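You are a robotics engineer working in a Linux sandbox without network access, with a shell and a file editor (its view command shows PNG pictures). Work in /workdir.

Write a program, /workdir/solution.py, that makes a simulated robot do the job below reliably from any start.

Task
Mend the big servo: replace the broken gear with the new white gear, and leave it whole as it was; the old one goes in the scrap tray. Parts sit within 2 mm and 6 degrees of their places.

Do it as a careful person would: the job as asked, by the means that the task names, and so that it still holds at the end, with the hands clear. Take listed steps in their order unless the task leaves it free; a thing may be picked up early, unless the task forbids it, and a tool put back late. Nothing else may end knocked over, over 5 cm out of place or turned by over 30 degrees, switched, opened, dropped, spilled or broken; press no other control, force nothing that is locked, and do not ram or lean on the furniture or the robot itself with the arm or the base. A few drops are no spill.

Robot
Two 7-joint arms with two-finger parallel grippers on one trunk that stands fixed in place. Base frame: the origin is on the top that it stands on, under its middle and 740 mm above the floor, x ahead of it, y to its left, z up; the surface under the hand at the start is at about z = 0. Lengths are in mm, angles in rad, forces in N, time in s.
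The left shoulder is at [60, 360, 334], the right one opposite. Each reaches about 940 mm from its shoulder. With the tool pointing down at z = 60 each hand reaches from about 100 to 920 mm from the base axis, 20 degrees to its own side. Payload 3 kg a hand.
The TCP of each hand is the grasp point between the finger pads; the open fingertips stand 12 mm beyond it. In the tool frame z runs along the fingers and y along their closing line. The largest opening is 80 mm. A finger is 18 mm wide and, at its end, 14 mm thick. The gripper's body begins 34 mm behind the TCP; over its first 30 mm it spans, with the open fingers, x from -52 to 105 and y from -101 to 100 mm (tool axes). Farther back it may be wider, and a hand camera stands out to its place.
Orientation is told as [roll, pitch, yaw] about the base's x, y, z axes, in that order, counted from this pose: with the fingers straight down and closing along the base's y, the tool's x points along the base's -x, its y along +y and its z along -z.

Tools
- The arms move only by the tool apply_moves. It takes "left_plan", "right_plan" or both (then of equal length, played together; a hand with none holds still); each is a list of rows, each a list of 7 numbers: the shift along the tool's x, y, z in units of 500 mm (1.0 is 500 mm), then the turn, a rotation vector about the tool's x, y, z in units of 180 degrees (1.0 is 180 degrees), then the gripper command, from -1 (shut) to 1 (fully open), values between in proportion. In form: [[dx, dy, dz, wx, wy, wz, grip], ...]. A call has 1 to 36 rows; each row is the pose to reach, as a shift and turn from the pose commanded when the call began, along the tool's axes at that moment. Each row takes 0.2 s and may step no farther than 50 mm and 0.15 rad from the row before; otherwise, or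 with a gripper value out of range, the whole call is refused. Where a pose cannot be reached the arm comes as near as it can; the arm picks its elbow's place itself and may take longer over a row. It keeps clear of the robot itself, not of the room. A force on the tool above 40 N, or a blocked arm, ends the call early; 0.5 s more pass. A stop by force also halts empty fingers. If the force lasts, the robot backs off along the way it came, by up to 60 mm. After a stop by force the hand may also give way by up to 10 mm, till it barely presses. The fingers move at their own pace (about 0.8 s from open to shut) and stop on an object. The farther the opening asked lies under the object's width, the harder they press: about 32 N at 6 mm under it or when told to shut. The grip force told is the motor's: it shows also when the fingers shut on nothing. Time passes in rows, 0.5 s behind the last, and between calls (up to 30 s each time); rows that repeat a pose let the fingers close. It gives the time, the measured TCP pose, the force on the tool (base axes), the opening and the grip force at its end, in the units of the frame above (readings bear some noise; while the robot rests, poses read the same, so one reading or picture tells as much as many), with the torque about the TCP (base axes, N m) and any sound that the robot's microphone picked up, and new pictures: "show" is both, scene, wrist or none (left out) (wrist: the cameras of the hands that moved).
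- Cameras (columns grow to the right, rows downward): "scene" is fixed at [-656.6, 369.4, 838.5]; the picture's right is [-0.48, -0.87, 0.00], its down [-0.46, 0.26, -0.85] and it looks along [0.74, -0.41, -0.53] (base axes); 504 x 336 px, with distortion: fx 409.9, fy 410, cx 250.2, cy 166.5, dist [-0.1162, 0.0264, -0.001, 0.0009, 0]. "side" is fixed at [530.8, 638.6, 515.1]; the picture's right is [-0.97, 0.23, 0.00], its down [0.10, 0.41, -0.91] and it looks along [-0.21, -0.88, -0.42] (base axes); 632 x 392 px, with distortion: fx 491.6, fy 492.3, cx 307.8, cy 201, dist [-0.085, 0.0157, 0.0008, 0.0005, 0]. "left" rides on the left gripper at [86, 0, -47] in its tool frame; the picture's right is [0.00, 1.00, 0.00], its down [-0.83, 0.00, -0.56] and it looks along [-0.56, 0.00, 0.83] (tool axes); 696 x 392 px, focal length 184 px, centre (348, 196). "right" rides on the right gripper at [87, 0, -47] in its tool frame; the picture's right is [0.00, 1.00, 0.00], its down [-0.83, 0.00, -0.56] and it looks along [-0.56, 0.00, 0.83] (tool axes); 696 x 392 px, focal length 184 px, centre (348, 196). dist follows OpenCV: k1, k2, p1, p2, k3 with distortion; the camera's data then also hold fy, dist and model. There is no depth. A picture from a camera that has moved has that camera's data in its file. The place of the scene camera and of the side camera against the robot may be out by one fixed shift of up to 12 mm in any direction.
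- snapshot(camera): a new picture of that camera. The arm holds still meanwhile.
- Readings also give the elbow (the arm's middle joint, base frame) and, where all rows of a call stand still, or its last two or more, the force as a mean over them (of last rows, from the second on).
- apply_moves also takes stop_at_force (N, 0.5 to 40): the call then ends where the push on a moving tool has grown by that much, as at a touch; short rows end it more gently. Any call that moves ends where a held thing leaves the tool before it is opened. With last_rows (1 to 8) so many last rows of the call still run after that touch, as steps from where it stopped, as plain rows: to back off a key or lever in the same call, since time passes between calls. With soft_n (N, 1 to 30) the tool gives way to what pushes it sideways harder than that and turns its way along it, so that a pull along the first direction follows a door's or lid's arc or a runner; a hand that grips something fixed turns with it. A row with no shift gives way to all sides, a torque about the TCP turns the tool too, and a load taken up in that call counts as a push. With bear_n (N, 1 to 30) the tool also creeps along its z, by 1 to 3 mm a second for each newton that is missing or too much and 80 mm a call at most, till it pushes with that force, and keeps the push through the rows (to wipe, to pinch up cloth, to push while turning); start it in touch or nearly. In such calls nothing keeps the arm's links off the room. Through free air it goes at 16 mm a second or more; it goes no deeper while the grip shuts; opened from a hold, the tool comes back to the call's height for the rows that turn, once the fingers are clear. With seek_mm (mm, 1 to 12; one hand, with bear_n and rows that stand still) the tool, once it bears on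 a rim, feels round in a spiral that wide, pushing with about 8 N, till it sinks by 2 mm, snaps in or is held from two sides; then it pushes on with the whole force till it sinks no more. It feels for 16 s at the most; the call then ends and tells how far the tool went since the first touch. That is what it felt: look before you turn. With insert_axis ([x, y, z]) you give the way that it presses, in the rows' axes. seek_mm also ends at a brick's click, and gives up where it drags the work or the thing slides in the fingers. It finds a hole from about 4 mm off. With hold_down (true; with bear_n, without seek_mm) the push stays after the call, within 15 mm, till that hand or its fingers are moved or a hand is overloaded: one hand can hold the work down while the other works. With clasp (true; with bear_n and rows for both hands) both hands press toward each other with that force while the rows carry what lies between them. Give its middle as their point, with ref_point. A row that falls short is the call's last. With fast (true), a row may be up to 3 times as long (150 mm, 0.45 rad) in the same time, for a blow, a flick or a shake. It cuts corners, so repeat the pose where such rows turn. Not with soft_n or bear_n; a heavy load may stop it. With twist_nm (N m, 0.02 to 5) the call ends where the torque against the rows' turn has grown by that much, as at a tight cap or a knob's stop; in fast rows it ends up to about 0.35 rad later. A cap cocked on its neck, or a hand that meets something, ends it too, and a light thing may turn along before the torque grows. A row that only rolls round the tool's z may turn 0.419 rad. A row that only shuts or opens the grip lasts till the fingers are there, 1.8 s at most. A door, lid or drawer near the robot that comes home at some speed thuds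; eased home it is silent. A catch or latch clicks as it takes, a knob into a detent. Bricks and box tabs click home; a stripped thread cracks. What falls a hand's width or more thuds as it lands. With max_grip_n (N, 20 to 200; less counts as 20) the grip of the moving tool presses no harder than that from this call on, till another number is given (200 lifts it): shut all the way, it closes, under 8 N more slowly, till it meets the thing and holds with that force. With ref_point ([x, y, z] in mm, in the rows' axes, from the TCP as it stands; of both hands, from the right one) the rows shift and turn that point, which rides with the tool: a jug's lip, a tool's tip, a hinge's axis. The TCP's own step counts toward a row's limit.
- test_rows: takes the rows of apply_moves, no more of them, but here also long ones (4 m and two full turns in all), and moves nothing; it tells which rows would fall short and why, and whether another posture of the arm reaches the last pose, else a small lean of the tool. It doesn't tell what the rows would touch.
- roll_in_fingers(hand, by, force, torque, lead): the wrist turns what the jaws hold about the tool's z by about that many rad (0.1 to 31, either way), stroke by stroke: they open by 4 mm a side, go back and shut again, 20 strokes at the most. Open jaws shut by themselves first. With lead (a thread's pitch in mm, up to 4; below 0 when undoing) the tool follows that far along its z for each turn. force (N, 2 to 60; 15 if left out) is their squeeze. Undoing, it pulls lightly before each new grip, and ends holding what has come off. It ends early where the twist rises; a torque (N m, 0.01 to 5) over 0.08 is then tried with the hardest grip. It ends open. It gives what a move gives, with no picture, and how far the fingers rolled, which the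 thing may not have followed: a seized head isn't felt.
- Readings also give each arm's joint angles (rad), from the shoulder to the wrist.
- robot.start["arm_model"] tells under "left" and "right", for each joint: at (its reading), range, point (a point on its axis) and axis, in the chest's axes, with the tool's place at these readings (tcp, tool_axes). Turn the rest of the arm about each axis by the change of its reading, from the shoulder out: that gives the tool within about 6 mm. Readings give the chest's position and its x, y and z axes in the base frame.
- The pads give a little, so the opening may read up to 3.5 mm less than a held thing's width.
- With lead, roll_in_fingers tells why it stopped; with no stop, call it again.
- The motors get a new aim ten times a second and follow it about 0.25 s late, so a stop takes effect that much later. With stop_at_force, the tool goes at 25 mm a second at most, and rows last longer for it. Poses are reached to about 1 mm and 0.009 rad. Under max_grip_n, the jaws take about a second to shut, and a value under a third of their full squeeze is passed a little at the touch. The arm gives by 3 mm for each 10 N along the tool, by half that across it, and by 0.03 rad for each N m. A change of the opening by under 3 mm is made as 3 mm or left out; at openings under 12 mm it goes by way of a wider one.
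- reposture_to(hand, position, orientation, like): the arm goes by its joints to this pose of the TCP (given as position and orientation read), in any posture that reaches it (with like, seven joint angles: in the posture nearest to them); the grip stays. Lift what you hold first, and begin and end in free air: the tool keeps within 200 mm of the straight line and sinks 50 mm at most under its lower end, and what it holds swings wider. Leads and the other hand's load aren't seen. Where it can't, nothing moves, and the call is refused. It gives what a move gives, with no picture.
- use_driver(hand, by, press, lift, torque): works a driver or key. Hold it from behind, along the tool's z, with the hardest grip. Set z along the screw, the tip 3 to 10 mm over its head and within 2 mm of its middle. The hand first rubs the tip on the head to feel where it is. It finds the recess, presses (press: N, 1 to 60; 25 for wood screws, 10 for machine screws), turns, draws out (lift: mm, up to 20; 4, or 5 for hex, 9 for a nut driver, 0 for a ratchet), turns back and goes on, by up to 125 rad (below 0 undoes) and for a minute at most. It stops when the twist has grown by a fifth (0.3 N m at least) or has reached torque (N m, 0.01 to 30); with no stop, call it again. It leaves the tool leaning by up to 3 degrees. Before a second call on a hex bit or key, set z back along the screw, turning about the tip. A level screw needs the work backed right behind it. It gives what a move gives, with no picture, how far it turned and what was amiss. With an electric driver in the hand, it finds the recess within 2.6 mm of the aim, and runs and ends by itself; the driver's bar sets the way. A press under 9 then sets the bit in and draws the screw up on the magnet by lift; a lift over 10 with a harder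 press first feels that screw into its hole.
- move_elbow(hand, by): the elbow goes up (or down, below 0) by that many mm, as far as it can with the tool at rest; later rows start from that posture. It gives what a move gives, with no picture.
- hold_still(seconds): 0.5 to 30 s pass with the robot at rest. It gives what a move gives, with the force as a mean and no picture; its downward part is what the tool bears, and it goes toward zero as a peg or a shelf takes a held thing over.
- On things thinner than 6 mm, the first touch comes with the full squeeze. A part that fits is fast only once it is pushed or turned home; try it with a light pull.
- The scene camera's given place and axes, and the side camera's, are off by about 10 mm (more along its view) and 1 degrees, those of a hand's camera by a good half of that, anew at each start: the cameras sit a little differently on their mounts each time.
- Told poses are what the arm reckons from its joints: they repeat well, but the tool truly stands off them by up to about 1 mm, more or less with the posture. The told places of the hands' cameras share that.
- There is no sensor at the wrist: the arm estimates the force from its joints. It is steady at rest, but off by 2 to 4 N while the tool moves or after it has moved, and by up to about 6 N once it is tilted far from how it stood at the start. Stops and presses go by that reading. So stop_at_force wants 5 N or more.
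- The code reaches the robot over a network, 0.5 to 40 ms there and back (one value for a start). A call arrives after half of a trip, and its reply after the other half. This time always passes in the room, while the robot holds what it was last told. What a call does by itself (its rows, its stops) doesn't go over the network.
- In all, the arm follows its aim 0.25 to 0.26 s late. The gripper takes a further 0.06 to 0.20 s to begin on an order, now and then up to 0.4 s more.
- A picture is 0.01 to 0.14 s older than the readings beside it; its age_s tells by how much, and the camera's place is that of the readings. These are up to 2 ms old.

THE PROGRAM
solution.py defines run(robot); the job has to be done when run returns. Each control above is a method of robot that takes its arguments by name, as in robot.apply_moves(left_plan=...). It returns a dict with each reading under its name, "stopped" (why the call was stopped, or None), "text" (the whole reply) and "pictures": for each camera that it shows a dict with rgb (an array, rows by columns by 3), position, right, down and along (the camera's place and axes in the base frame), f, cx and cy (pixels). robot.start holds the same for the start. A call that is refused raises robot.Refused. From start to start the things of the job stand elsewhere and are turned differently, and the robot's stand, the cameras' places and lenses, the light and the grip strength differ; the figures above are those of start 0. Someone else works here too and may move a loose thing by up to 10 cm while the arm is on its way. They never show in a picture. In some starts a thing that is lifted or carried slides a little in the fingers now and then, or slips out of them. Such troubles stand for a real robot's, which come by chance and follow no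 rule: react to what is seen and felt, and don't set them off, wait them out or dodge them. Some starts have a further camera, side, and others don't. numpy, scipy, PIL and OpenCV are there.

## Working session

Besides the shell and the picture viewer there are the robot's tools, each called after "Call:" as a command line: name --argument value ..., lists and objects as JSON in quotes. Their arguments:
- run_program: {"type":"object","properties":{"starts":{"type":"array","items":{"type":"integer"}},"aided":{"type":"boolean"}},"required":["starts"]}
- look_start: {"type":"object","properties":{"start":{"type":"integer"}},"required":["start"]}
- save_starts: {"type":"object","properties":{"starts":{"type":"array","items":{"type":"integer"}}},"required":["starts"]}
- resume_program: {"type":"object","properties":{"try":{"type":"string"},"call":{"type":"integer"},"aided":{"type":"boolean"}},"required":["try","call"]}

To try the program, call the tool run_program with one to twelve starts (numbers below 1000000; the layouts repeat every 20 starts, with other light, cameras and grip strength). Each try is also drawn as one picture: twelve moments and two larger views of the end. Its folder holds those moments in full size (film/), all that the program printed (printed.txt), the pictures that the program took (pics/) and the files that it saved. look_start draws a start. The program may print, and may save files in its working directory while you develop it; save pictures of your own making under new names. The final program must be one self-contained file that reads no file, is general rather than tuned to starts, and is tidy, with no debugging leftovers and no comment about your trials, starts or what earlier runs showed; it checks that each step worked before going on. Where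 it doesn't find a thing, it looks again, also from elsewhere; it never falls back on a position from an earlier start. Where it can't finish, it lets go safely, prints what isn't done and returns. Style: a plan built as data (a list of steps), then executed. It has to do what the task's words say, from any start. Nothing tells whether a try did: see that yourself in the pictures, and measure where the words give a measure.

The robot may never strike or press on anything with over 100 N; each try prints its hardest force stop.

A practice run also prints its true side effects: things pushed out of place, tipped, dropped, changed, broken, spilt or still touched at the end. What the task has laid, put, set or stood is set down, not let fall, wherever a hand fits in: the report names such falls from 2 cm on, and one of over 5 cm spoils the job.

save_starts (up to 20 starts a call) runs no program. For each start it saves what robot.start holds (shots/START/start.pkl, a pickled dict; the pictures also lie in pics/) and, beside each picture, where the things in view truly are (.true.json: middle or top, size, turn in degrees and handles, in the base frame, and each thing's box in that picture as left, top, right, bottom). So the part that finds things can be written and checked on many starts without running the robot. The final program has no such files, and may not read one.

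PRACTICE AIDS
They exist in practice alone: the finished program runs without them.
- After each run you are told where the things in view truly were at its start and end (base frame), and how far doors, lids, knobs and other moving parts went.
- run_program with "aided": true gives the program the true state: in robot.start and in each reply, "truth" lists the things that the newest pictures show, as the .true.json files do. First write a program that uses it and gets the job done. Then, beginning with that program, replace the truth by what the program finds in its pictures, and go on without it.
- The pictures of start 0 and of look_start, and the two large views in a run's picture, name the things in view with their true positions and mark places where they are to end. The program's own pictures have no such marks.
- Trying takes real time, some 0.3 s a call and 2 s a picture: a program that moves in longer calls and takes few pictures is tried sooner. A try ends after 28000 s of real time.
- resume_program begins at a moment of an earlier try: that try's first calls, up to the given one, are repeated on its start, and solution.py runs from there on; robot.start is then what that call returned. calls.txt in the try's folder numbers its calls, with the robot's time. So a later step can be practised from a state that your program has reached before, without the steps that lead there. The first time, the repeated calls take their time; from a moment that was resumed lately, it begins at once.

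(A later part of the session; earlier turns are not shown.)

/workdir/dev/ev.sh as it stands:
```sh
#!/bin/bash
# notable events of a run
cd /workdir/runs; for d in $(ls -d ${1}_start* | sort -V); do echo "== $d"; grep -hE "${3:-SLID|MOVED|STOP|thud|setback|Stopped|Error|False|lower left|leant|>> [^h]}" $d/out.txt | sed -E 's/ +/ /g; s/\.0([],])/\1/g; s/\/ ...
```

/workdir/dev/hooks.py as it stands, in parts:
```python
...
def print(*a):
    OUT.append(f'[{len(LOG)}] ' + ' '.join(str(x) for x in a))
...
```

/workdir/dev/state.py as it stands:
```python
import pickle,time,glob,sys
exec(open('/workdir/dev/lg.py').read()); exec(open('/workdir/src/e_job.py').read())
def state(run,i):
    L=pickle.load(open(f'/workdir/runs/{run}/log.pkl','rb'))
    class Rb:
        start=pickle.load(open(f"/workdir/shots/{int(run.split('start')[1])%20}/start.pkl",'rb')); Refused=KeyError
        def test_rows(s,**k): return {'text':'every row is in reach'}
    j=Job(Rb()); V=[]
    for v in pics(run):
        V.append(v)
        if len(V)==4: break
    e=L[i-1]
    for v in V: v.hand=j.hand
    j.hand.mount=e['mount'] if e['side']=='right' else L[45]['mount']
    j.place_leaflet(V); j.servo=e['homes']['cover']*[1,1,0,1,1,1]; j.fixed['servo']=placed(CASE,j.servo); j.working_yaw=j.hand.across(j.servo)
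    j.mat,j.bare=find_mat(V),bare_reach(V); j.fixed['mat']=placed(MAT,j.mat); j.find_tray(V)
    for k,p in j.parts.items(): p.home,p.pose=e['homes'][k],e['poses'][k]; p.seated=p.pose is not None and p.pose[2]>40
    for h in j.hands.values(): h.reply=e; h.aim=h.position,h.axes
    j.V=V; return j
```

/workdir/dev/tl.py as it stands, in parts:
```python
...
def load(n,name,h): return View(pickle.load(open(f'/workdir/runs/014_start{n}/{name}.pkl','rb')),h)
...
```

```bash
cd /workdir; sed -n 290,560p src/e_job.py; cat dev/hooks.py dev/drops.py dev/e.sh dev/f.sh
```

```text
        return next(((grip, aim, opening) for _, grip, aim, opening in options if self.can_sink_to(aim)), None)

    def take(self, part, grip, aim, opening):
        """Close on a part and lift it clear."""
        hand = self.hand
        self.go(raised(aim, HOVER))
        hand.set_jaws(opening)
        if not (hand.move(raised(aim, 14), 5.0, stop_at_force=10) and hand.settle(raised(aim, 12))
                and hand.lower(aim[0][Z]) < 2):
            raise Setback(f"the fingers do not get round the {part.name}")
        hand.set_jaws(0)
        if abs(hand.width - grip.width) > 2.5:
            raise Setback(f"the fingers missed the {part.name}")
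        self.hold = Hold(part, grip, hand)
        lift = part.entry + 10 - part.seat if part.seated else HOVER
        part.seated = False
        if hand.rise(4, step=1.5):
            hand.rise(lift - 4, step=6)
        self.check_hold()

    def turn_over(self):
        """Pass the held part to the other hand, which takes it from the far side and so the right way up."""
        giver, taker, hold = self.hand, self.hands[OTHER[self.hand.side]], self.hold
        self.go(giver.hanging)
        taker.set_jaws(hold.grip.width + 20)
        if giver.tip_to(giver.facing):
            goal = giver.position + giver.axes @ [hold.offset[X], 0, FINGERTIP + 1], taker.facing[1]
            if taker.tip_to(backed(goal, 50)) and taker.move(backed(goal, 25), 8.0) and taker.settle(backed(goal, 24)) \
                    and taker.move(backed(taker.aim, -24), 4.0, stop_at_force=10):
                taker.set_jaws(0)
            hold.part.upturned = abs(taker.width - hold.grip.width) > 2.5
            self.hand, leaver = (giver, taker) if hold.part.upturned else (taker, giver)
            leaver.set_jaws(hold.grip.width + 20)
            leaver.move(backed(leaver.aim, 50), 10.0)
            leaver.tip_to(leaver.resting)
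        self.hand.tip_to(self.hand.hanging)

    def can_seat(self):
        """Whether the wrist can turn what it holds the right way round for the servo."""
        part = self.hold.part
        return not part.boxy or self.hand.comfortable(self.hold.aim_for(part.home))

    def fetch(self, part, side="right"):
        """End with a part upright in the given hand; the other hand brings it within reach if need be."""
        for _ in range(4):
            if not part.seated:
                self.locate(part)
            for leans, helper in itertools.product(((0,), LEANS), (side, OTHER[side])):
                self.use(helper)
                choice = self.choose_grip(part, leans)
                if choice:
                    break
            else:
                raise Setback(f"no hand gets at the {part.name}")
            self.take(part, *choice)
            if helper == side and not self.hold.makeshift and self.can_seat():
                return
            self.shun(part.pose)
            if part.upturned and abs(self.hold.lean) < 0.1:
                self.turn_over()
            self.set_down(self.free_spot(self.hands[side]))
        raise Setback(f"the {part.name} does not come to lie level within reach")

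    def let_go(self, pose):
        part, width = self.hold.part, self.hold.grip.width
        part.pose, self.hold = pose, None
        self.hand.set_jaws(width + 9)
        self.hand.rise(HOVER)

    def free_spot(self, *hands):
        """An aim that puts the held part on the bare table, well within reach and with room round it."""
        hand, hold, right = self.hand, self.hold, self.hands["right"]
        points = np.vstack([self.obstacles(), *(placed(part.shape, part.home) for part in self.parts.values())])
        tall, size = points[points[:, Z] > 40], np.ptp(hold.part.shape[:, X]) / 2
        sides = self.fixed["leaflet"][np.abs(LEAFLET[:, Y]) > LEAFLET_WIDTH / 2]
        spots, bare = TABLE[::10, ::10], self.bare[::10, ::10] - size
        usable = (bare > 8) & self.in_the_open(spots, 1.2) & ~within(spots, self.mat, MAT_SIZE)
        options = []
        for spot, plain in zip(spots[usable], bare[usable]):
            apart, from_tall, from_sides = (np.linalg.norm(near[:, :2] - spot[:2], axis=1).min() - size
                                            for near in (points, tall, sides))
            leeway = min(each.leeway(spot) for each in (hand, right, *hands))
            from_left_arm = np.linalg.norm(spot[:2] - self.hands["left"].shoulder)
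            ease = min(80, from_tall - 30, 2 * from_sides - 170, leeway - 35, spot[X] - 100, from_left_arm - 190)
            cramp = max(20 - plain, 25 - apart, 30 - from_tall, 30 - leeway)
            cost = 0.07 * np.linalg.norm(spot[:2] - hand.position[:2]) - ease - min(apart, 45) + 200 * (cramp > 0)
            if cramp < 15:
                options += [(cost + 8 * abs(swing), spot, swing) for swing in SWINGS]
        for _, spot, swing in sorted(options, key=lambda option: option[0]):
            pose = level_pose(*spot, hold.part.home[YAW] + swing)
            pose[:3] = placed(np.array([-hold.part.grip.along, 0, 0]), pose)
            position, axes = hold.aim_for(pose)
            aim = np.r_[position[:2], max(hold.height, FINGERTIP + 0.7)], axes
            again = spot + hold.part.grip.height * UP, pointing(self.natural_yaw(hold.part, pose))
            if right.comfortable(again) and min(clearance(tall, each, 80) for each in (aim, again)) > ROOM \
                    and self.can_sink_to(aim):
                return aim
        raise Trouble(f"there is no free spot for the {hold.part.name}")

    def shun(self, pose):
        """Set nothing down near this place any more."""
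        self.bare[np.linalg.norm(TABLE[..., :2] - pose[:2], axis=-1) < 50] = 0

    def set_down(self, aim):
        hand = self.hand
        self.go(raised(aim, HOVER))
        hand.move(raised(aim, 9), 5.0, stop_at_force=10)
        self.check_hold()
        left = hand.position[Z] - aim[0][Z]
        if left < 12:
            left = hand.lower(aim[0][Z])
        self.check_hold()
        pose = self.hold.pose_at((hand.position, hand.axes))
        if left > 6:
            self.shun(pose)
            raise Setback(f"something is in the way of the {self.hold.part.name}")
        self.let_go(pose)

    def recover(self):
        """After a setback: get the fingers clear, and empty."""
        hand = self.hand
        if self.hold is None:
            hand.set_jaws(max(hand.opening, min(hand.width + 14, 80)))
        hand.rise(40, step=8)
        hand.raise_elbow()
        self.check_hold()
        if self.hold:
            self.set_down(self.free_spot())

    def unload(self):
        """Where no free spot was found: let what is held down on whatever lies under it."""
        if self.hold:
            self.hand.lower(self.hold.height)
            self.let_go(self.hold.pose_at(self.hand.aim))

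    # -------- the steps

    def take_off(self, name):
        part = self.parts[name]
        self.fetch(part)
        self.set_down(self.free_spot())
        self.locate(part)
        if part.seated:
            raise Setback(f"the {name} is still on the servo")

    def tray_aims(self, part, hand):
        """The aims at which a hand puts a part in the tray, those with most room first."""
        points = self.obstacles(but=part)
        aims = [(point, pointing(self.tray[YAW] + yaw)) for yaw in np.radians(np.arange(0, 360, 15))
                for point in placed(lattice((0, -12, 12), (0, -8, 8), TRAY_FLOOR + part.grip.height), self.tray)]
        rooms = [(clearance(points, aim, part.grip.width + 9), aim) for aim in aims
                 if hand.comfortable(aim) and hand.leeway(aim[0]) > 25]
        return [aim for room, aim in sorted(rooms, key=lambda option: -option[0]) if room > 5]

    def in_tray(self, part):
        """Look where the tray stands, and whether a part lies in it."""
        self.use("right")
        self.hand.set_jaws(80)
        looks = (self.look_down(self.tray[:3], self.working_yaw + swing, (170, 200), (-0.15, 0.15))
                 for swing in (0, 1.5, -1.5))
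        if not any(self.find_tray(views) for views in looks):
            raise Setback("the tray is not in sight")
        if part.seated:
            return False
        self.locate(part)
        return within(part.pose[:3], self.tray, TRAY_FLOOR_SIZE)

    def scrap(self, name):
        part = self.parts[name]
        if self.in_tray(part):
            return
        self.fetch(part, "right" if self.tray_aims(part, self.hand) else "left")
        aim = next((aim for aim in self.tray_aims(part, self.hand) if self.can_sink_to(aim)), None)
        if aim is None:
            raise Setback("the hand does not reach into the tray")
        self.set_down(aim)
        if not self.in_tray(part):
            raise Setback(f"the {name} is not in the tray")

    def put_on(self, name):
        part, hand = self.parts[name], self.hands["right"]
        self.fetch(part)
        aim = self.hold.aim_for(part.home)
        if not part.boxy and (part.pattern is None or not self.can_sink_to(aim)):
            axes = pointing(self.working_yaw)
            aim = part.home[:3] - axes @ self.hold.offset, axes
        over = raised(aim, part.entry - part.seat + 5)
        self.go(raised(over, 10))
        self.feel_on(part, aim, over)
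        hand.relax()
        self.check_hold()
        self.let_go(part.home)
        hand.set_jaws(80)
        part.seated = self.sits(part)
        if not part.seated:
            raise Setback(f"the {name} does not sit in its place")

    def feel_on(self, part, aim, over):
        """Lower the held part on its pin, a little to one side or the other where it catches."""
        hand, stops = self.hand, []
        hand.heard = ""
        for along, across in FEELS:
            hand.settle((over[0] + axes_of(self.servo) @ [along, across, 0], over[1]))
            self.check_hold()
            left = hand.lower(aim[0][Z] + (1.5 if part.snaps else 0.3))
            # A part that has slid in the fingers comes home early, but at the same height each time.
            slid = left < min(6.5, part.entry - part.seat - 3) and any(abs(left - stop) < 0.6 for stop in stops)
            if (left < 3.5 or slid) and (not part.snaps or self.press_home()):
                return
            stops.append(left)
            hand.rise(over[0][Z] - hand.position[Z], step=5)
            self.check_hold()
        raise Setback(f"the {part.name} does not go on its pin")

    def press_home(self):
        hand = self.hand
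        for _ in range(12):
            if "snap" in hand.heard or hand.force[Z] > 32 or not hand.rise(-1.2, step=0.6):
                break
        return "snap" in hand.heard


PLAN = [
    ("survey the bench", Job.survey),
    ("find the white gear", Job.find_new, "white gear"),
    ("take the disc off", Job.take_off, "disc"),
    ("take the cover off", Job.take_off, "cover"),
    ("take the output gear off", Job.take_off, "output gear"),
    ("take the brass gear off", Job.take_off, "brass gear"),
    ("put the broken gear in the tray", Job.scrap, "broken gear"),
    ("put the white gear on", Job.put_on, "white gear"),
    ("put the brass gear back", Job.put_on, "brass gear"),
    ("put the output gear back", Job.put_on, "output gear"),
    ("put the cover back", Job.put_on, "cover"),
    ("put the disc back", Job.put_on, "disc"),
    ("see that the broken gear is still in the tray", Job.scrap, "broken gear"),
    ("clear the hands", Job.rest),
]
TRIES = 6


def insist(job, step, arguments):
    """Do a step, and again after each setback."""
    for attempt in range(TRIES):
        try:
            if attempt:
                job.recover()
            return step(job, *arguments)
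        except Setback as setback:
            print("setback:", setback)
    raise Trouble("too many setbacks")


def run(robot):
    job = Job(robot)
    for index, (title, step, *arguments) in enumerate(PLAN):
        try:
            insist(job, step, arguments)
        except Exception as trouble:    # whatever the cause, end with the hands empty and clear
            print(f"Stopped: {trouble}. Not done:", "; ".join(title for title, *_ in PLAN[index:]))
            for last_step in (job.recover, job.unload, job.rest):
                    last_step()
            return
    print("The servo is mended.")


# ======== practice hooks ========
import pickle, sys, time, traceback, builtins
NAMES = {'disc': 'servo disc', 'cover': 'gear cover'}
LOG = []
STD = ('time:', 'left_', 'right_', 'chest', 'head pan', 'left joints allow', 'right joints allow', 'stops so far', 'hardest press')
OUT = []; KEY = []
def print(*a):
    OUT.append(f'[{len(LOG)}] ' + ' '.join(str(x) for x in a))
def key(*a):
    print(*a); KEY.append(OUT[-1])
class Rec:
    def __init__(s, robot):
        s._r = robot; s.start = robot.start; s.Refused = robot.Refused; s.truth = {}; s.job = None; s.note(robot.start); s.rel = None; s.seen = {}; s.lastheld = {}
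    def note(s, r):
        for t in r.get('truth') or []:
            if 'centre' in t: s.truth[t['name']] = t
    def __getattr__(s, name):
        def call(**kw):
            r = getattr(s._r, name)(**kw)
            if name == 'test_rows':
                if 'every row' not in r['text']: print('      test', len(list(kw.values())[0]), r['text'][r['text'].find('(row'):].split(';')[0])
                return r
            old = dict(s.truth); s.note(r); j = s.job; r0 = r
            side = kw.get('hand') or kw.get('camera') or ('left' if 'left_plan' in kw else 'right'); hand = j.hands[side]
            if name == 'snapshot': r = {**hand.reply, 'stopped': None, **r}
            e = {k: v for k, v in r.items() if k not in ('pictures', 'text')}
            f = sys._getframe(1); st = []
            while f and f.f_code.co_name != 'insist':
                if f.f_code.co_name[0] != '<': st.append(f.f_code.co_name)
                f = f.f_back
            load = j.hold.part.name if j.hold else None
            e.update(call=name, stack=st[::-1], load=load, side=side, mount=hand.mount.copy(), aim=hand.aim,
                     poses={k: None if p.pose is None else p.pose.copy() for k, p in j.parts.items()},
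                     homes={k: p.home for k, p in j.parts.items()}, hold=j.hold and (j.hold.offset, j.hold.axes))
            e['pictures'] = {k: {**p, 'rgb': cv2.imencode('.png', p['rgb'])[1]} for k, p in (r.get('pictures') or {}).items()}
            LOG.append(e)
            for l in r['text'].split('\n'):
                if l and not l.startswith(STD) and name not in ('snapshot', 'move_elbow') and not l.startswith('stopped in'): print('   >>', l[:150])
            if name == 'reposture_to' and 0: print('   elbow', r[side + '_elbow'], 'off', (np.array(r[side + '_joint angles']) - kw['like']).round(2), (np.array(r[side + '_position']) - kw['position']).round(1), 'dt %.1f' % (r['time'] - LOG[-2]['time']), 'dev %.1f' % max(np.linalg.norm(hand.arm.skeleton(hand.joints + t * (np.array(r[side + '_joint angles']) - hand.joints))[2][0] - kw['position']) for t in (.3, .5, .7)))
            if r.get('stopped'): print('   STOP', r['stopped'].split(';')[0][-70:], r[side + '_position'], '/'.join(st[::-1]))
            held = NAMES.get(load, load)
            now = {t['name'] for t in r.get('truth') or []}
            for k, t in s.truth.items():
                if k in old and k != held and s.seen.get(k, 0) > s.lastheld.get(k, -1) and not (k == 'ball bearing' and held == 'output gear'):
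                    d = np.array(t['centre']) - old[k]['centre']
                    if np.abs(d).max() > 2 or abs(t['tilt'] - old[k]['tilt']) > 3: print('   MOVED', k, old[k]['centre'], '->', t['centre'], 'tilt', t['tilt'], 'tcp', r[side + '_position'], '/'.join(st[::-1]))
            for k in now: s.seen[k] = len(LOG)
            if held: s.lastheld[held] = len(LOG)
            if held == 'output gear': s.lastheld['ball bearing'] = len(LOG)
            if 'turn_over' in st: s.rel = None
            elif held in now:
                R = Rotation.from_euler('xyz', r[side + '_orientation']).as_matrix() @ TOOL_DOWN
                rel = np.r_[(np.array(s.truth[held]['centre']) - r[side + '_position']) @ R, s.truth[held]['tilt'] / 3]
                if s.rel is None: s.rel = rel
                if np.abs(rel - s.rel).max() > 1.6:
                    print('   SLID', held, s.rel.round(1), '->', rel.round(1), 'tilt', s.truth[held]['tilt'], 'tcp', r[side + '_position'], 'w', r[side + '_gripper_width'], '/'.join(st[::-1])); s.rel = rel
            elif held is None: s.rel = None
            return r0
        return call
_run, _init = run, Job.__init__
def init(self, robot):
    robot.job = self; self.rec = robot; _init(self, robot)
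Job.__init__ = init
def fmt(p): return None if p is None else '(%.1f %.1f %.1f | %.0f %.0f %.1f)' % (*p[:3], *np.degrees(p[3:]))
def wrapm(owner, name, after):
    f = getattr(owner, name) if owner else globals()[name]
    def g(*a, **k):
        r = f(*a, **k); after(r, *a); return r
    g.__code__ = g.__code__.replace(co_name='<w>')
    if owner: setattr(owner, name, g)
    else: globals()[name] = g
def tr(job, part):
    t = job.rec.truth.get(NAMES.get(part.name, part.name))
    if not t: return ''
    c = np.array(t['centre'][:2]) + (17 * np.array([math.cos(math.radians(t['yaw'])), math.sin(math.radians(t['yaw']))]) if part.boxy else 0)
    return 'true (%.0f %.0f %.0f | %d %.0f)' % (*c, t['foot_top_z'][0], t['tilt'], t['yaw'])
wrapm(Job, 'inspect', lambda r, j, p, g, *a: print('  inspect', p.name, r, fmt(p.pose) if r else 'guess ' + fmt(g), tr(j, p)))
wrapm(Job, 'search', lambda r, j, p, reach, sw: (not r or reach > 200) and print('  >> Search', p.name, reach, r))
wrapm(Job, 'learn_mount', lambda r, j, v: print('  mount', j.hand.mount.round(3), fmt(j.servo), fmt(j.parts['disc'].home)))
wrapm(Job, 'take', lambda r, j, p, *a: print('  took', p.name, j.hand.side, 'w', j.hand.width, j.hold.offset.round(1)))
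wrapm(Job, 'let_go', lambda r, j, p: print('  let go', fmt(p)))
wrapm(Job, 'find_tray', lambda r, j, v: print('  tray', r, len(v), fmt(j.tray)))
wrapm(Job, 'sits', lambda r, j, p: print('  sits', p.name, r, tr(j, p)))
wrapm(Hand, 'lower', lambda r, h, z: r and print('  lower left %.1f' % r, h.position, h.force))
wrapm(View, 'find_mark', lambda r, v, m, w, n, reach: reach == 6 and print('  mark', (r[0] - n).round(1), round(r[1], 2)))
_insist = insist
def insist(job, step, arguments):
    print(step.__name__, *arguments)
    try: return _insist(job, step, arguments)
    except Trouble: raise
    except Exception: print('Error', traceback.format_exc()[-900:]); raise
def run(robot):
    rec = Rec(robot); t0 = time.process_time()
    try: _run(rec)
    except Exception: print(traceback.format_exc()[-900:])
    pickle.dump(LOG, open('log.pkl', 'wb'))
    open('out.txt', 'w').write('\n'.join(OUT) + '\n')
    builtins.print('calls', len(LOG), 'cpu %.0f' % (time.process_time() - t0), 'setbacks', sum('setback:' in l for l in OUT), '|', OUT[-1][-300:])

# ======== practice: let parts fall at random moments ========
import random
_play = Hand.play
RND = []
def play(self, aims, **limits):
    job = self.robot.job
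    if not RND: RND.append(random.Random(int(self.robot.start['pictures']['right']['rgb'].sum())))
    if job.hold and self is job.hand and len(aims) > 3:
        for k in range(len(aims)):
            if RND[0].random() < DROP_P:
                name = NAMES.get(job.hold.part.name, job.hold.part.name)
                if k: _play(self, aims[:k])
                self.opening = job.hold.grip.width + 7; at = self.position
                _play(self, (aims[k:k + 2] + [aims[-1]])[:2]); self.opening = 0
                _play(self, [self.aim] * 3)
                key('   DROP', name, at, '/'.join(LOG[-1]['stack'][:3]))
                return False
    return _play(self, aims, **limits)
Hand.play = play
DROP_P = 1 / 90
#!/bin/bash
/workdir/dev/ev.sh $1 ${2:-8} 'MOVED.*\] -> .*tilt|STOP|setback|Stopped|Error|inspect.*False|sits.*False|lower left [3-9]|leant|>> [^h]|DROP' | grep -v "ball bearing" | sed -E 's/stopped in row [0-9]+ \((.)[a-z]* hand\): the held thing//' | awk '/^==/{h=$2; next} {if(h){print "== " h; h=""} print}'
#!/bin/bash
awk -v a=$2 -v b=$3 '{n=substr($1,2,length($1)-2)+0} n>=a&&n<=b' /workdir/runs/$1/out.txt | sed -E 's/ +/ /g' | cut -c1-190 | uniq -f1 | head -${4:-40}
```

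```bash
cd /workdir; dev/e.sh 042 | cut -c1-200 | head -90
```

```text
== 042_start220
[430] STOP e tool passed its limit at 40 N (the readings are from after the stop) [253.3, -66.7, 92.5] put_on/let_go/set_jaws
== 042_start221
[403] DROP servo disc [193.8 96.8 105.2] put_on
[403] setback: the disc slipped from the fingers
[412] inspect disc False guess (226.2 65.8 0.0 | 0 0 98.2) true (187 87 0 | 180 -112)
[450] DROP servo disc [118.9 140.8 43. ] put_on/fetch/set_down
[450] setback: the disc slipped from the fingers
[452] >> right hand out of reach, approached as far as the arm can: row 3 (row 3: the arm would meet the other arm; short by 5.0 mm and 0.0 rad)
[481] DROP servo disc [ 3.041e+02 -1.000e-01 2.201e+02] put_on/fetch/turn_over
[489] DROP servo disc [ 419.7 -300.2 70.7] put_on/fetch/set_down
== 042_start222
[126] DROP output gear [220.3 -32.7 107.5] take_off/set_down
[126] setback: the output gear slipped from the fingers
[134] inspect output gear False guess (253.3 -64.8 0.0 | 0 0 90.3) true (253 -42 -11 | 118 -94)
[189] >> Search output gear 140 False
[444] STOP e tool passed its limit at 40 N (the readings are from after the stop) [599.4, -201.2, 286.1] take_off/fetch/locate/search/look_down
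[444] setback: the right hand was stopped on its way
[451] inspect output gear False guess (253.3 -64.8 0.0 | 0 0 90.3) true (253 -42 -11 | 118 -94)
[512] >> Search output gear 140 False
== 042_start223
[86] DROP gear cover [251.8 49.2 98. ] take_off/fetch/take
[86] setback: the cover slipped from the fingers
[173] DROP brass gear [308.9 -22. 58.6] take_off/set_down
[173] setback: the brass gear slipped from the fingers
[181] inspect brass gear False guess (329.3 -61.7 0.0 | 0 0 90.3) true (314 -28 0 | 0 -90)
[283] DROP white gear [257. 191.3 56.6] put_on
[283] setback: the white gear slipped from the fingers
[291] inspect white gear False guess (258.7 155.6 0.0 | 0 0 103.7) true (257 191 6 | 0 -95)
== 042_start224
[154] DROP brass gear [ 354.5 -249.6 52.6] take_off/set_down
[154] setback: the brass gear slipped from the fingers
[163] inspect brass gear False guess (369.9 -258.7 0.0 | 0 0 42.3) true (356 -251 0 | 0 -161)
[188] DROP brass gear [ 393.6 -277.6 51. ] take_off/set_down
[188] setback: the brass gear slipped from the fingers
[220] DROP brass gear [ 406.5 -281.8 37.3] take_off/fetch/take
[220] setback: the brass gear slipped from the fingers
[345] MOVED brass gear [420, -300, 5] -> [375, -388, 5] tilt 0 tcp [420.3, -301.3, 54.1] put_on/fetch/take
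== 042_start225
[117] DROP output gear [324.9 31.3 59.9] take_off/set_down
[117] setback: the output gear slipped from the fingers
[125] inspect output gear False guess (340.0 40.0 0.0 | 0 0 5.1) true (329 35 0 | 0 -166)
[170] >> Search output gear 140 False
[434] >> the right forearm leant on something, up to 42 N
[434] STOP row 4 (right hand): the arm was blocked (forearm on something outside) [590.2, -248, 277.2] take_off/fetch/locate/search/look_down
[434] setback: the right hand was stopped on its way
[435] >> the right forearm leant on something, up to 15 N
== 042_start226
[90] DROP gear cover [236.5 63.2 123.1] take_off/set_down
[90] setback: the cover slipped from the fingers
[99] inspect cover False guess (204.2 72.0 0.0 | 0 0 104.4) true (79 -27 0 | 90 -88)
[109] inspect cover False guess (102.8 6.0 8.0 | 0 0 104.4) true (79 -27 0 | 90 -88)
[120] inspect cover False guess (283.7 -2.0 72.0 | 0 0 104.4) true (79 -27 0 | 90 -88)
[128] inspect cover False guess (284.6 140.5 8.0 | 0 0 104.4) true (79 -27 0 | 90 -88)
[143] inspect cover False guess (230.6 15.6 56.0 | 0 0 104.4) true (79 -27 0 | 90 -88)
[153] inspect cover False guess (233.2 80.4 8.0 | 0 0 104.4) true (79 -27 0 | 90 -88)
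== 042_start227
[153] STOP  left the tool [380.2, -60.3, 52] take_off/set_down
[153] setback: the brass gear slipped from the fingers
[336] STOP  left the tool [345, -20, 52.4] put_on
[336] setback: the brass gear slipped from the fingers
[344] inspect brass gear False guess (344.8 -20.2 0.0 | 0 0 27.7) true (357 -45 0 | 0 -175)
[382] lower left 4.2 [253.3 52.4 79.6] [ 0.8 -0.9 -1. ]
[397] lower left 4.1 [253. 52.8 78.8] [ 0. -0.8 1.9]
== 042_start228
[282] MOVED brass gear [360, 0, 5] -> [346, 64, 5] tilt 0 tcp [360.6, 1.2, 51.6] put_on/fetch/take
[296] setback: the fingers missed the brass gear
[305] inspect brass gear False guess (359.8 0.6 0.4 | 0 0 147.4) true (346 64 0 | 0 -36)
[373] DROP output gear [ 378.8 -159.3 55.1] put_on/fetch/take
[373] setback: the output gear slipped from the fingers
[397] DROP output gear [ 378.4 -159.7 59.8] put_on
[397] setback: the output gear slipped from the fingers
[405] inspect output gear False guess (365.5 -122.3 0.0 | 0 0 90.0) true (374 -148 0 | 0 -91)
== 042_start233
[227] DROP white gear [ 346.2 -226. 47.7] put_on/fetch/set_down
[227] setback: the white gear slipped from the fingers
[236] inspect white gear False guess (366.2 -241.0 0.0 | 0 0 50.4) true (352 -222 0 | 0 -138)
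[266] DROP white gear [ 344.3 -143.3 97.7] put_on
[266] setback: the white gear slipped from the fingers
[487] DROP servo disc [ 439. -239.8 44.6] put_on/fetch/take
[487] setback: the disc slipped from the fingers
== 042_start235
[210] MOVED broken gear [243, -187, 9] -> [225, -211, 9] tilt 0 tcp [311.6, -174.5, 63.2] scrap/in_tray/locate/inspect/look_down
[213] inspect broken gear False guess (242.0 -187.3 5.1 | 0 0 -1.3) true (225 -211 4 | 0 -177)
[249] DROP white gear [221.9 220.2 47.8] put_on/fetch/set_down
[249] setback: the white gear slipped from the fingers
[258] inspect white gear False guess (179.7 207.7 0.0 | 0 0 89.8) true (192 223 0 | 0 -130)
== 042_start236
[120] DROP output gear [179.8 -39.9 60.9] take_off/set_down
[120] setback: the output gear slipped from the fingers
```

```bash
cd /workdir; for s in 222 225 226 236 224 220; do echo "== $s"; grep -E 'STOP|setback|Stopped|>> [^h]|DROP|MOVED|Search' runs/042_start$s/out.txt | grep -v 'ball bearing' | sed -E 's/ +/ /g; s/\(the readings are from after the stop\)//' | cut -c1-170 | head -24; done
```

```text
== 222
[126] DROP output gear [220.3 -32.7 107.5] take_off/set_down/go
[126] setback: the output gear slipped from the fingers
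[189] >> Search output gear 140 False
[444] STOP e tool passed its limit at 40 N  [599.4, -201.2, 286.1] take_off/fetch/locate/search/look_down/go/travel/play/play
[444] setback: the right hand was stopped on its way
[512] >> Search output gear 140 False
[788] STOP e tool passed its limit at 40 N  [598.1, -248.3, 261.3] take_off/fetch/locate/search/look_down/go/travel/play/play
[788] setback: the right hand was stopped on its way
[854] >> Search output gear 140 False
[1110] STOP e tool passed its limit at 40 N  [598.1, -248.7, 260.9] take_off/fetch/locate/search/look_down/go/travel/play/play
[1110] setback: the right hand was stopped on its way
[1175] >> Search output gear 140 False
[1438] STOP e tool passed its limit at 40 N  [600.0, -187.7, 270.7] take_off/fetch/locate/search/look_down/go/travel/play/play
[1438] setback: the right hand was stopped on its way
[1505] >> Search output gear 140 False
[1760] STOP e tool passed its limit at 40 N  [600.5, -188.6, 272.3] take_off/fetch/locate/search/look_down/go/travel/play/play
[1760] setback: the right hand was stopped on its way
[1760] Stopped: too many setbacks. Not done: take the output gear off; take the brass gear off; put the broken gear in the tray; put the white gear on; put the brass gear
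== 225
[117] DROP output gear [324.9 31.3 59.9] take_off/set_down/go
[117] setback: the output gear slipped from the fingers
[170] >> Search output gear 140 False
[434] >> the right forearm leant on something, up to 42 N
[434] STOP row 4 (right hand): the arm was blocked (forearm on something outside) [590.2, -248.0, 277.2] take_off/fetch/locate/search/look_down/go/travel/play/play
[434] setback: the right hand was stopped on its way
[435] >> the right forearm leant on something, up to 15 N
[435] STOP row 4 (right hand): the arm was blocked (forearm on something outside) [590.0, -247.2, 297.9] recover/rise/move/play/play
[436] >> the right forearm leant on something, up to 10 N
[495] >> Search output gear 140 False
[501] >> Search output gear 770 True
[522] DROP output gear [329. 34. 38.4] take_off/fetch/take
[522] setback: the output gear slipped from the fingers
[768] DROP output gear [291.1 47.8 100.7] put_on/go/travel
[768] setback: the output gear slipped from the fingers
[831] >> Search output gear 140 False
[1071] >> right hand out of reach, approached as far as the arm can: row 7 (row 7: the arm would meet the other arm; short by 15.0 mm and 0.017 rad)
[1071] setback: the right hand was stopped on its way
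[1072] >> right hand out of reach, approached as far as the arm can: row 1 (row 1: the arm would meet the other arm; short by 8.0 mm and 0.0 rad)
[1133] >> Search output gear 140 False
[1375] >> right hand out of reach, approached as far as the arm can: row 7 (row 7: the arm would meet the other arm; short by 13.0 mm and 0.017 rad)
[1375] setback: the right hand was stopped on its way
[1376] >> right hand out of reach, approached as far as the arm can: row 1 (row 1: the arm would meet the other arm; short by 8.0 mm and 0.0 rad)
[1436] >> Search output gear 140 False
== 226
[90] DROP gear cover [236.5 63.2 123.1] take_off/set_down/go
[90] setback: the cover slipped from the fingers
[182] >> Search cover 140 False
[360] >> right hand out of reach, approached as far as the arm can: row 10 (row 10: the arm would meet the other arm; short by 5.0 mm and 0.0 rad)
[360] setback: the right hand was stopped on its way
[361] >> right hand out of reach, approached as far as the arm can: row 2 (row 2: the arm would meet the other arm; short by 11.0 mm and 0.0 rad)
[448] >> Search cover 140 False
[626] >> right hand out of reach, approached as far as the arm can: row 10 (row 10: the arm would meet the other arm; short by 5.0 mm and 0.0 rad)
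[626] setback: the right hand was stopped on its way
[627] >> right hand out of reach, approached as far as the arm can: row 2 (row 2: the arm would meet the other arm; short by 8.0 mm and 0.0 rad)
[710] >> Search cover 140 False
[886] >> right hand out of reach, approached as far as the arm can: row 12 (row 12: the arm would meet the other arm; short by 5.0 mm and 0.0 rad)
[886] setback: the right hand was stopped on its way
[887] >> right hand out of reach, approached as far as the arm can: row 1 (row 1: the arm would meet the other arm; short by 4.0 mm and 0.0 rad)
[979] >> Search cover 140 False
[1155] >> right hand out of reach, approached as far as the arm can: row 10 (row 10: the arm would meet the other arm; short by 5.0 mm and 0.0 rad)
[1155] setback: the right hand was stopped on its way
[1156] >> right hand out of reach, approached as far as the arm can: row 1 (row 1: the arm would meet the other arm; short by 4.0 mm and 0.0 rad)
[1248] >> Search cover 140 False
[1423] >> right hand out of reach, approached as far as the arm can: row 10 (row 10: the arm would meet the other arm; short by 5.0 mm and 0.0 rad)
[1423] setback: the right hand was stopped on its way
[1423] Stopped: too many setbacks. Not done: take the cover off; take the output gear off; take the brass gear off; put the broken gear in the tray; put the white gear on
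[1424] >> right hand out of reach, approached as far as the arm can: row 2 (row 2: the arm would meet the other arm; short by 10.0 mm and 0.0 rad)
== 236
[120] DROP output gear [179.8 -39.9 60.9] take_off/set_down/go
[120] setback: the output gear slipped from the fingers
[148] DROP output gear [179.7 -40.7 47.6] take_off/set_down/move
[148] setback: the output gear slipped from the fingers
[205] DROP brass gear [245.8 55.1 101.2] take_off/set_down/go
[205] setback: the brass gear slipped from the fingers
[248] MOVED white gear [273.0, 237.0, 16.0] -> [273.0, 237.0, 19.0] tilt 25 tcp [275.0, 236.9, 24.9] take_off/fetch/take/rise/move/play/play
[249] MOVED white gear [273.0, 237.0, 19.0] -> [272.0, 237.0, 50.0] tilt 25 tcp [274.4, 237.2, 55.8] take_off/fetch/take/rise/move/play/play
[251] MOVED white gear [272.0, 236.0, 50.0] -> [305.0, 224.0, 13.0] tilt 13 tcp [290.4, 192.8, 48.0] take_off/fetch/set_down/go/travel/play/play
[252] MOVED white gear [305.0, 224.0, 13.0] -> [305.0, 226.0, 11.0] tilt 0 tcp [290.4, 192.8, 47.8] take_off/fetch/set_down/go/travel/play/play
[252] DROP brass gear [274.5 236.9 56.5] take_off/fetch/set_down
[252] setback: the brass gear slipped from the fingers
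[278] MOVED white gear [305.0, 226.0, 11.0] -> [305.0, 226.0, 14.0] tilt 0 tcp [304.5, 225.8, 26.7] take_off/fetch/take/rise/move/play/play
[279] MOVED white gear [305.0, 226.0, 14.0] -> [304.0, 226.0, 46.0] tilt 0 tcp [304.5, 225.9, 57.7] take_off/fetch/take/rise/move/play/play
[280] MOVED white gear [304.0, 226.0, 46.0] -> [160.0, 199.0, 40.0] tilt 0 tcp [160.0, 199.0, 51.8] take_off/set_down/go/travel/play/play
[281] MOVED white gear [160.0, 199.0, 40.0] -> [160.0, 199.0, 14.0] tilt 0 tcp [160.1, 199.5, 25.8] take_off/set_down/move/play/play
[285] MOVED white gear [160.0, 199.0, 8.0] -> [160.0, 199.0, 5.0] tilt 0 tcp [160.3, 199.5, 17.5] take_off/set_down/lower/rise/move/play/play
[317] DROP broken gear [253.1 33.1 80.5] scrap/fetch/take
[317] setback: the broken gear slipped from the fingers
[454] >> Search white gear 140 False
[619] >> Search white gear 770 True
[650] MOVED brass gear [26.0, -71.0, 5.0] -> [26.0, -70.0, 9.0] tilt 180 tcp [26.1, -69.5, 21.0] put_on/fetch/take/rise/move/play/play
[651] MOVED brass gear [26.0, -70.0, 9.0] -> [26.0, -70.0, 40.0] tilt 180 tcp [25.9, -69.2, 52.4] put_on/fetch/take/rise/move/play/play
[652] MOVED brass gear [26.0, -70.0, 40.0] -> [27.0, -70.0, 55.0] tilt 180 tcp [26.4, -69.1, 67.6] put_on/fetch/set_down/go/travel/play/play
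== 224
[154] DROP brass gear [ 354.5 -249.6 52.6] take_off/set_down/go
[154] setback: the brass gear slipped from the fingers
[188] DROP brass gear [ 393.6 -277.6 51. ] take_off/set_down/go
[188] setback: the brass gear slipped from the fingers
[220] DROP brass gear [ 406.5 -281.8 37.3] take_off/fetch/take
[220] setback: the brass gear slipped from the fingers
[345] MOVED brass gear [420.0, -300.0, 5.0] -> [375.0, -388.0, 5.0] tilt 0 tcp [420.3, -301.3, 54.1] put_on/fetch/take/go/travel/play/play
[358] setback: the fingers missed the brass gear
[483] DROP gear cover [253.9 50.4 118. ] put_on/feel_on/settle
[483] setback: the cover slipped from the fingers
[506] STOP stopped in row 8 (right hand): the held thing left the tool [252.8, 49.7, 119.7] put_on/fetch/take/rise/move/play/play
[506] setback: the cover slipped from the fingers
[540] setback: the fingers missed the cover
[565] setback: the fingers missed the cover
[589] setback: the fingers missed the cover
[614] setback: the fingers missed the cover
[614] Stopped: too many setbacks. Not done: put the cover back; put the disc back; see that the broken gear is still in the tray; clear the hands
== 220
[430] STOP e tool passed its limit at 40 N  [253.3, -66.7, 92.5] put_on/let_go/set_jaws/play/play
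```

```bash
cd /workdir; cat dev/calls.py; python3 dev/calls.py 042_start220 420 433; grep -m1 mount runs/042_start222/out.txt; ls runs/042_start222 | head; python3 - <<'E'
import pickle,numpy as np
np.set_printoptions(precision=1,suppress=True,linewidth=200)
from scipy.spatial.transform import Rotation as R
for s,i in ((222,443),(225,433),(225,1070),(226,359)):
    L=pickle.load(open(f'runs/042_start{s}/log.pkl','rb'))
    e=L[i]
    print(s,i,e['right_position'],np.array(e['right_orientation']),e['right_elbow'],np.array(e['right_joint angles']),e['right_contact_force'],e['left_position'],e['left_elbow'])
    for k in range(i,0,-1):
        t=[t for t in L[k].get('truth') or [] if 'leaflet' in t['name']]
        if t: print('   ',{a:b for a,b in t[0].items() if a in('centre','size','yaw','tilt')}); break
E
```

```text
import pickle,sys,numpy as np
L=pickle.load(open(f'/workdir/runs/{sys.argv[1]}/log.pkl','rb'))
for i in range(int(sys.argv[2]),int(sys.argv[3])+1):
    e=L[i-1]; s=e['side']; print(i,s[0],e[s+'_position'],np.round(e[s+'_orientation'],2),'aim',e['aim'][0].round(1),'F',e[s+'_contact_force'],'w',e[s+'_gripper_width'],'/'.join(e['stack'][-4:]))
420 r [254.0, -67.0, 97.3] [0.   0.   1.58] aim [253.8 -67.   99.2] F [1.2, -0.2, 1.0] w 33.0 rise/move/play/play
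421 r [253.6, -67.2, 95.6] [0.   0.   1.58] aim [253.8 -67.   97.1] F [1.9, 0.4, 1.3] w 33.0 rise/move/play/play
422 r [253.9, -66.9, 94.1] [0.   0.   1.58] aim [253.8 -67.   95.1] F [1.7, -0.8, 1.1] w 33.0 rise/move/play/play
423 r [253.8, -66.9, 93.7] [0.   0.   1.58] aim [253.8 -67.   93.9] F [0.9, -0.6, 4.0] w 33.0 rise/move/play/play
424 r [253.8, -66.8, 93.7] [0.   0.   1.58] aim [253.8 -67.   92.7] F [0.4, -1.5, 7.0] w 33.0 rise/move/play/play
425 r [253.8, -66.6, 93.6] [0.   0.   1.58] aim [253.8 -67.   91.5] F [-0.3, -2.5, 10.0] w 33.0 rise/move/play/play
426 r [253.8, -66.7, 93.4] [0.   0.   1.58] aim [253.8 -67.   90.3] F [-0.8, -3.2, 13.0] w 33.0 rise/move/play/play
427 r [253.8, -66.5, 93.3] [0.   0.   1.58] aim [253.8 -67.   89.1] F [-1.2, -4.2, 15.8] w 33.0 rise/move/play/play
428 r [253.4, -66.6, 92.6] [ 0.   -0.    1.58] aim [253.8 -67.   87.9] F [-4.1, -4.6, 19.6] w 33.0 rise/move/play/play
429 r [253.3, -66.7, 92.7] [0.   0.   1.58] aim [253.8 -67.   86.7] F [1.8, -1.2, 1.8] w 33.0 relax/move/play/play
430 r [253.3, -66.7, 92.5] [0.   0.   1.58] aim [253.4 -66.6  92.6] F [2.2, -0.7, -0.7] w 39.0 let_go/set_jaws/play/play
431 r [253.2, -67.1, 127.2] [0.   0.   1.58] aim [253.3 -66.7  92.5] F [1.6, 0.1, -1.0] w 42.2 rise/move/play/play
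432 r [253.2, -67.0, 127.1] [0.   0.   1.58] aim [253.3 -66.7 127.5] F [1.6, 0.1, -1.0] w 80.0 put_on/set_jaws/play/play
433 r [253.8, 1.7, 134.3] [0.   0.   1.57] aim [253.3 -66.7 127.5] F [1.6, -0.1, -0.1] w 80.0 go/travel/play/play
[33]   mount [-4.0100e-01  1.6030e+00  1.4062e+01  8.0000e-03  1.4000e-02 -9.0000e-03] (203.2 -17.5 0.0 | 0 0 90.4) (203.2 -17.5 79.0 | 0 0 90.1)
calls.txt
film
film.png
log.pkl
out.txt
pics
printed.txt
solution.py
222 443 [599.4, -201.2, 286.1] [-0.   0.   1.8] [164.9, -331.1, 641.9] [ 0.2  0.1  0.1  2.1 -0.   1.  -1.5] [-1.0, 0.7, -0.3] [539.4, 360.4, 454.2] [59.1, 361.0, 660.8]
    {'centre': [520.0, -20.0, 133.0], 'size': [420.0, 193.0, 265.0], 'yaw': -75.0, 'tilt': 0}
225 433 [590.2, -248.0, 277.2] [ 0.   0.5 -3. ] [143.2, -476.0, 627.9] [ 1.6 -0.4 -1.4  2.4 -1.   0.5 -2.4] [0.2, -0.3, -0.7] [539.9, 359.9, 454.1] [59.2, 363.9, 660.9]
    {'centre': [531.0, -56.0, 133.0], 'size': [420.0, 193.0, 265.0], 'yaw': -104.0, 'tilt': 0}
225 1070 [542.1, 229.0, 227.4] [-0.   0.2  3. ] [257.2, -166.8, 508.9] [ 0.7  0.8  0.4  1.3 -0.5  1.1 -1.9] [-0.2, -1.5, 1.2] [539.8, 359.4, 453.9] [59.1, 351.0, 661.1]
    {'centre': [531.0, -56.0, 133.0], 'size': [420.0, 193.0, 265.0], 'yaw': -104.0, 'tilt': 0}
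226 359 [478.9, 260.0, 246.9] [0.  0.  1.6] [236.0, -149.1, 510.0] [ 0.8  0.8  0.3  1.2 -0.2  1.2 -0.5] [-0.4, -0.3, -0.2] [539.4, 360.0, 454.0] [58.2, 361.1, 661.0]
    {'centre': [518.0, -78.0, 133.0], 'size': [420.0, 193.0, 265.0], 'yaw': -71.0, 'tilt': 0}
```

```bash
cd /workdir; cat dev/tele.sh; cat dev/sim.py; for f in $(grep -o 'dev/[a-z0-9_]*\.py' dev/tele.sh | sort -u); do echo "--- $f"; cat $f; done | head -120; cat dev/build.sh
```

```text
export OMP_NUM_THREADS=1 OPENBLAS_NUM_THREADS=1; cd /workdir
python3 dev/q18.py "range(0,20,2)" 12 a > v/ta.txt 2>&1 &
python3 dev/q18.py "range(1,20,2)" 12 b > v/tb.txt 2>&1; wait; cat v/ta.txt v/tb.txt | grep -v "^    \[\]"; python3 dev/q19.py
# offline study: parts moved by someone else
exec(open('dev/state.py').read())
import random
def fake(j):
    def put(h,aims):
        q=h.joints
        for q in h.arm.follow(h.arm.to_upright(q,h.aim)[-1],aims[::2]+aims[-1:],swivel=False): pass
        h.aim=aims[-1]; h.reply={**h.reply,h.side+'_position':h.aim[0],h.side+'_orientation':Rotation.from_matrix(h.aim[1]@TOOL_DOWN).as_euler('xyz'),h.side+'_joint angles':q}
        return True
    for h in j.hands.values():
        h.travel=lambda aims,h=h: put(h,aims); h.look=lambda:1
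    j.check_hold=lambda:None
def pick(j,p,c):
    j.go(c[1]); j.hand.opening=0; j.hold=Hold(p,c[0],j.hand); p.seated=False; j.hand.travel(j.hand.path(j.hand.aim,raised(c[1],40),25.))
def drop(j,aim):
    j.go(aim); j.hold.part.pose=j.hold.pose_at(aim)*[1,1,0,1,1,1]; j.hold=None; j.hand.opening=80; j.hand.travel(j.hand.path(j.hand.aim,raised(aim,35),25.))
def snap(j): return {k:(p.pose,p.seated) for k,p in j.parts.items()},{k:(h.aim,h.reply) for k,h in j.hands.items()},j.bare.copy()
def restore(j,s):
    for k,p in j.parts.items(): p.pose,p.seated=s[0][k]
    for k,h in j.hands.items(): h.aim,h.reply=s[1][k]; h.opening=80
    j.bare=s[2].copy(); j.hold=None; j.hand=j.hands['right']
def trial(j,p):
    tag=''
    for _ in range(4):
        j.use('right')
        if not (j.in_the_open(p.pose[:3])): return tag+'hidden'
        yaw=j.natural_yaw(p,p.pose)
        if not j.look_down(p.pose[:3]+p.marks[-1].height*UP,yaw,(95,120,150),(-.22,.22)): return tag+'noview'
        for leans,side in itertools.product(((0,),LEANS),('right','left')):
            j.use(side); c=j.choose_grip(p,leans)
            if c: break
        else: return tag+'nogrip'
        pick(j,p,c)
        if side=='right' and not j.hold.makeshift and j.can_seat():
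            aim=j.hold.aim_for(p.home)
            if p.boxy and not j.way(raised(aim,30),aim): return tag+'wrongway'
            return tag+'ok'
        tag+=side[0].upper()+('%+.1f'%j.hold.lean if len(leans)>1 else '')+(str(p.other_grips.index(c[0])+1) if c[0] in p.other_grips else ''); j.shun(p.pose)
        try: drop(j,j.free_spot())
        except Trouble: return tag+'nospot'
    return tag+'loop'
runs={}
for d in sorted(glob.glob('runs/02[4567]_start*')): runs[int(d.split('start')[1])%20]=d[5:]

def setup(lay,upto=None):
    import os
    L=pickle.load(open(f'runs/{runs[lay]}/log.pkl','rb')); i=next(i for i,e in enumerate(L) if e['stack'][0]=='take_off')
    j=state(runs[lay],i); fake(j)
    for n in ('disc','cover','output gear','brass gear'):
        p=j.parts[n]; pick(j,p,j.choose_grip(p,(0,))); drop(j,j.free_spot())
    j.parts['broken gear'].pose=level_pose(*j.tray[:2],4); j.parts['broken gear'].seated=False
    for n in ('white gear','brass gear','output gear','cover','disc') if upto else ():
        if n==upto: break
        p=j.parts[n]; p.pose,p.seated=p.home,True
    j.go((j.servo[:3]+130*UP,pointing(j.working_yaw)))
    return j
--- dev/q18.py
# offline study: parts moved by someone else
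exec(open('dev/sim.py').read())
N=int(sys.argv[2]); out=[]
for lay in eval(sys.argv[1]):
    j=setup(lay); rnd=random.Random(lay)
    print(lay,{k[:3]:tuple(p.pose[:2].round().astype(int).tolist()) for k,p in j.parts.items()},flush=True)
    for n in ('white gear','brass gear','output gear','cover','disc'):
        p=j.parts[n]; j.go((j.servo[:3]+130*UP,pointing(j.working_yaw))); s=snap(j); k=0; base=trial(j,p); restore(j,s)
        out.append((lay,n,p.pose,base,0))
        for _ in range(200):
            if k>=(N if n!='white gear' else 0): break
            a,d=rnd.uniform(0,6.283),rnd.uniform(30,100); pose=p.pose*[1,1,0,0,0,1]+level_pose(d*math.cos(a),d*math.sin(a),0,rnd.uniform(-.5,.5))
            P=placed(p.shape,pose); O=j.obstacles(but=p)
            onmat=within(P,j.mat,MAT_SIZE)
            if onmat.any() and not onmat.all(): continue
            if onmat.all(): pose[Z]=6
            if np.linalg.norm(P[::3,None,:2]-O[None,:,:2],axis=-1).min()<5 or within(pose[:3],j.tray,(100,80)) or pose[Y]>400 or pose[X]<-40: continue
            p.pose=pose; k+=1; r=trial(j,p); restore(j,s); out.append((lay,n,pose,r,1))
        p.pose,p.seated=p.home,True
    print('   ',[(n[:3],tuple(q[:2].round().astype(int).tolist()),r) for l,n,q,r,_ in out if l==lay and not r.endswith('ok')],flush=True)
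    pickle.dump(out,open(f'v/tele{sys.argv[3]}.pkl','wb'))
--- dev/q19.py
import pickle,collections
o=pickle.load(open('v/telea.pkl','rb'))+pickle.load(open('v/teleb.pkl','rb'))
print('base',collections.Counter(r for l,n,q,r,t in o if not t))
for n in ('white gear','brass gear','output gear','cover','disc'):
    c=collections.Counter(r for l,m,q,r,t in o if t and m==n); print(n,sum(c.values()),dict(c))
#!/bin/bash
cd /workdir; cat src/[a-z]_*.py "$@" > solution.py; python3 -m py_compile solution.py && wc -l solution.py
```

```bash
cd /workdir; dev/f.sh 042_start236 205 250 30; grep -E 'STOP|setback|Stopped|>> [^h]|DROP|Search|MOVED (leaf|assem|instr)' runs/042_start236/out.txt | sed -E 's/ +/ /g; s/\(the readings are from after the stop\)//' | cut -c1-190 | sed -n 9,30p
```

```text
[205] SLID brass gear [ 51. 238.1 94. 54.3] -> [ 48.6 237.8 95.7 60. ] tilt 180 tcp [230.0, 60.4, 100.8] w 0.0 take_off/set_down/go/travel/play/play
[205] DROP brass gear [245.8 55.1 101.2] take_off/set_down/go
[205] setback: the brass gear slipped from the fingers
[211] mark [-21.4 -21.4 -0. ] 0.0
[211] sits brass gear False true (26 -71 0 | 180 161)
[215] inspect brass gear False guess (230.2 60.2 0.0 | 0 0 111.3) true (26 -71 0 | 180 161)
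[231] inspect brass gear True (276.1 237.5 11.5 | 7 -28 111.3) true (26 -71 0 | 180 161)
[248] MOVED white gear [273.0, 237.0, 16.0] -> [273.0, 237.0, 19.0] tilt 25 tcp [275.0, 236.9, 24.9] take_off/fetch/take/rise/move/play/play
[249] MOVED white gear [273.0, 237.0, 19.0] -> [272.0, 237.0, 50.0] tilt 25 tcp [274.4, 237.2, 55.8] take_off/fetch/take/rise/move/play/play
[249] took brass gear right w 24.3 [-1.2 -0. 10.5]
[317] DROP broken gear [253.1 33.1 80.5] scrap/fetch/take
[317] setback: the broken gear slipped from the fingers
[454] >> Search white gear 140 False
[619] >> Search white gear 770 True
[814] >> Search white gear 140 False
[1126] >> the right forearm leant on something, up to 13 N
[1126] STOP ow 16 (right hand): the arm was blocked (forearm on something outside) [583.0, -260.0, 105.8] put_on/fetch/locate/search/look_down/go/travel/play/play
[1126] setback: the right hand was stopped on its way
[1127] >> the right forearm leant on something, up to 5 N
[1196] >> Search white gear 140 False
[1508] >> the right forearm leant on something, up to 20 N
[1509] >> the right forearm leant on something, up to 23 N
[1511] >> the right forearm leant on something, up to 17 N
[1511] STOP stopped in row 3 (right hand): the arm was blocked [563.7, -323.4, 97.0] put_on/fetch/locate/search/look_down/go/travel/play/play
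[1511] setback: the right hand was stopped on its way
[1588] >> Search white gear 140 False
[1848] >> the right forearm leant on something, up to 4 N
[1850] >> the right forearm leant on something, up to 4 N
[1905] >> the right forearm leant on something, up to 25 N
[1906] >> the right forearm leant on something, up to 27 N
[1908] >> the right forearm leant on something, up to 21 N
[1908] STOP stopped in row 3 (right hand): the arm was blocked [564.6, -322.3, 96.8] put_on/fetch/locate/search/look_down/go/travel/play/play
```

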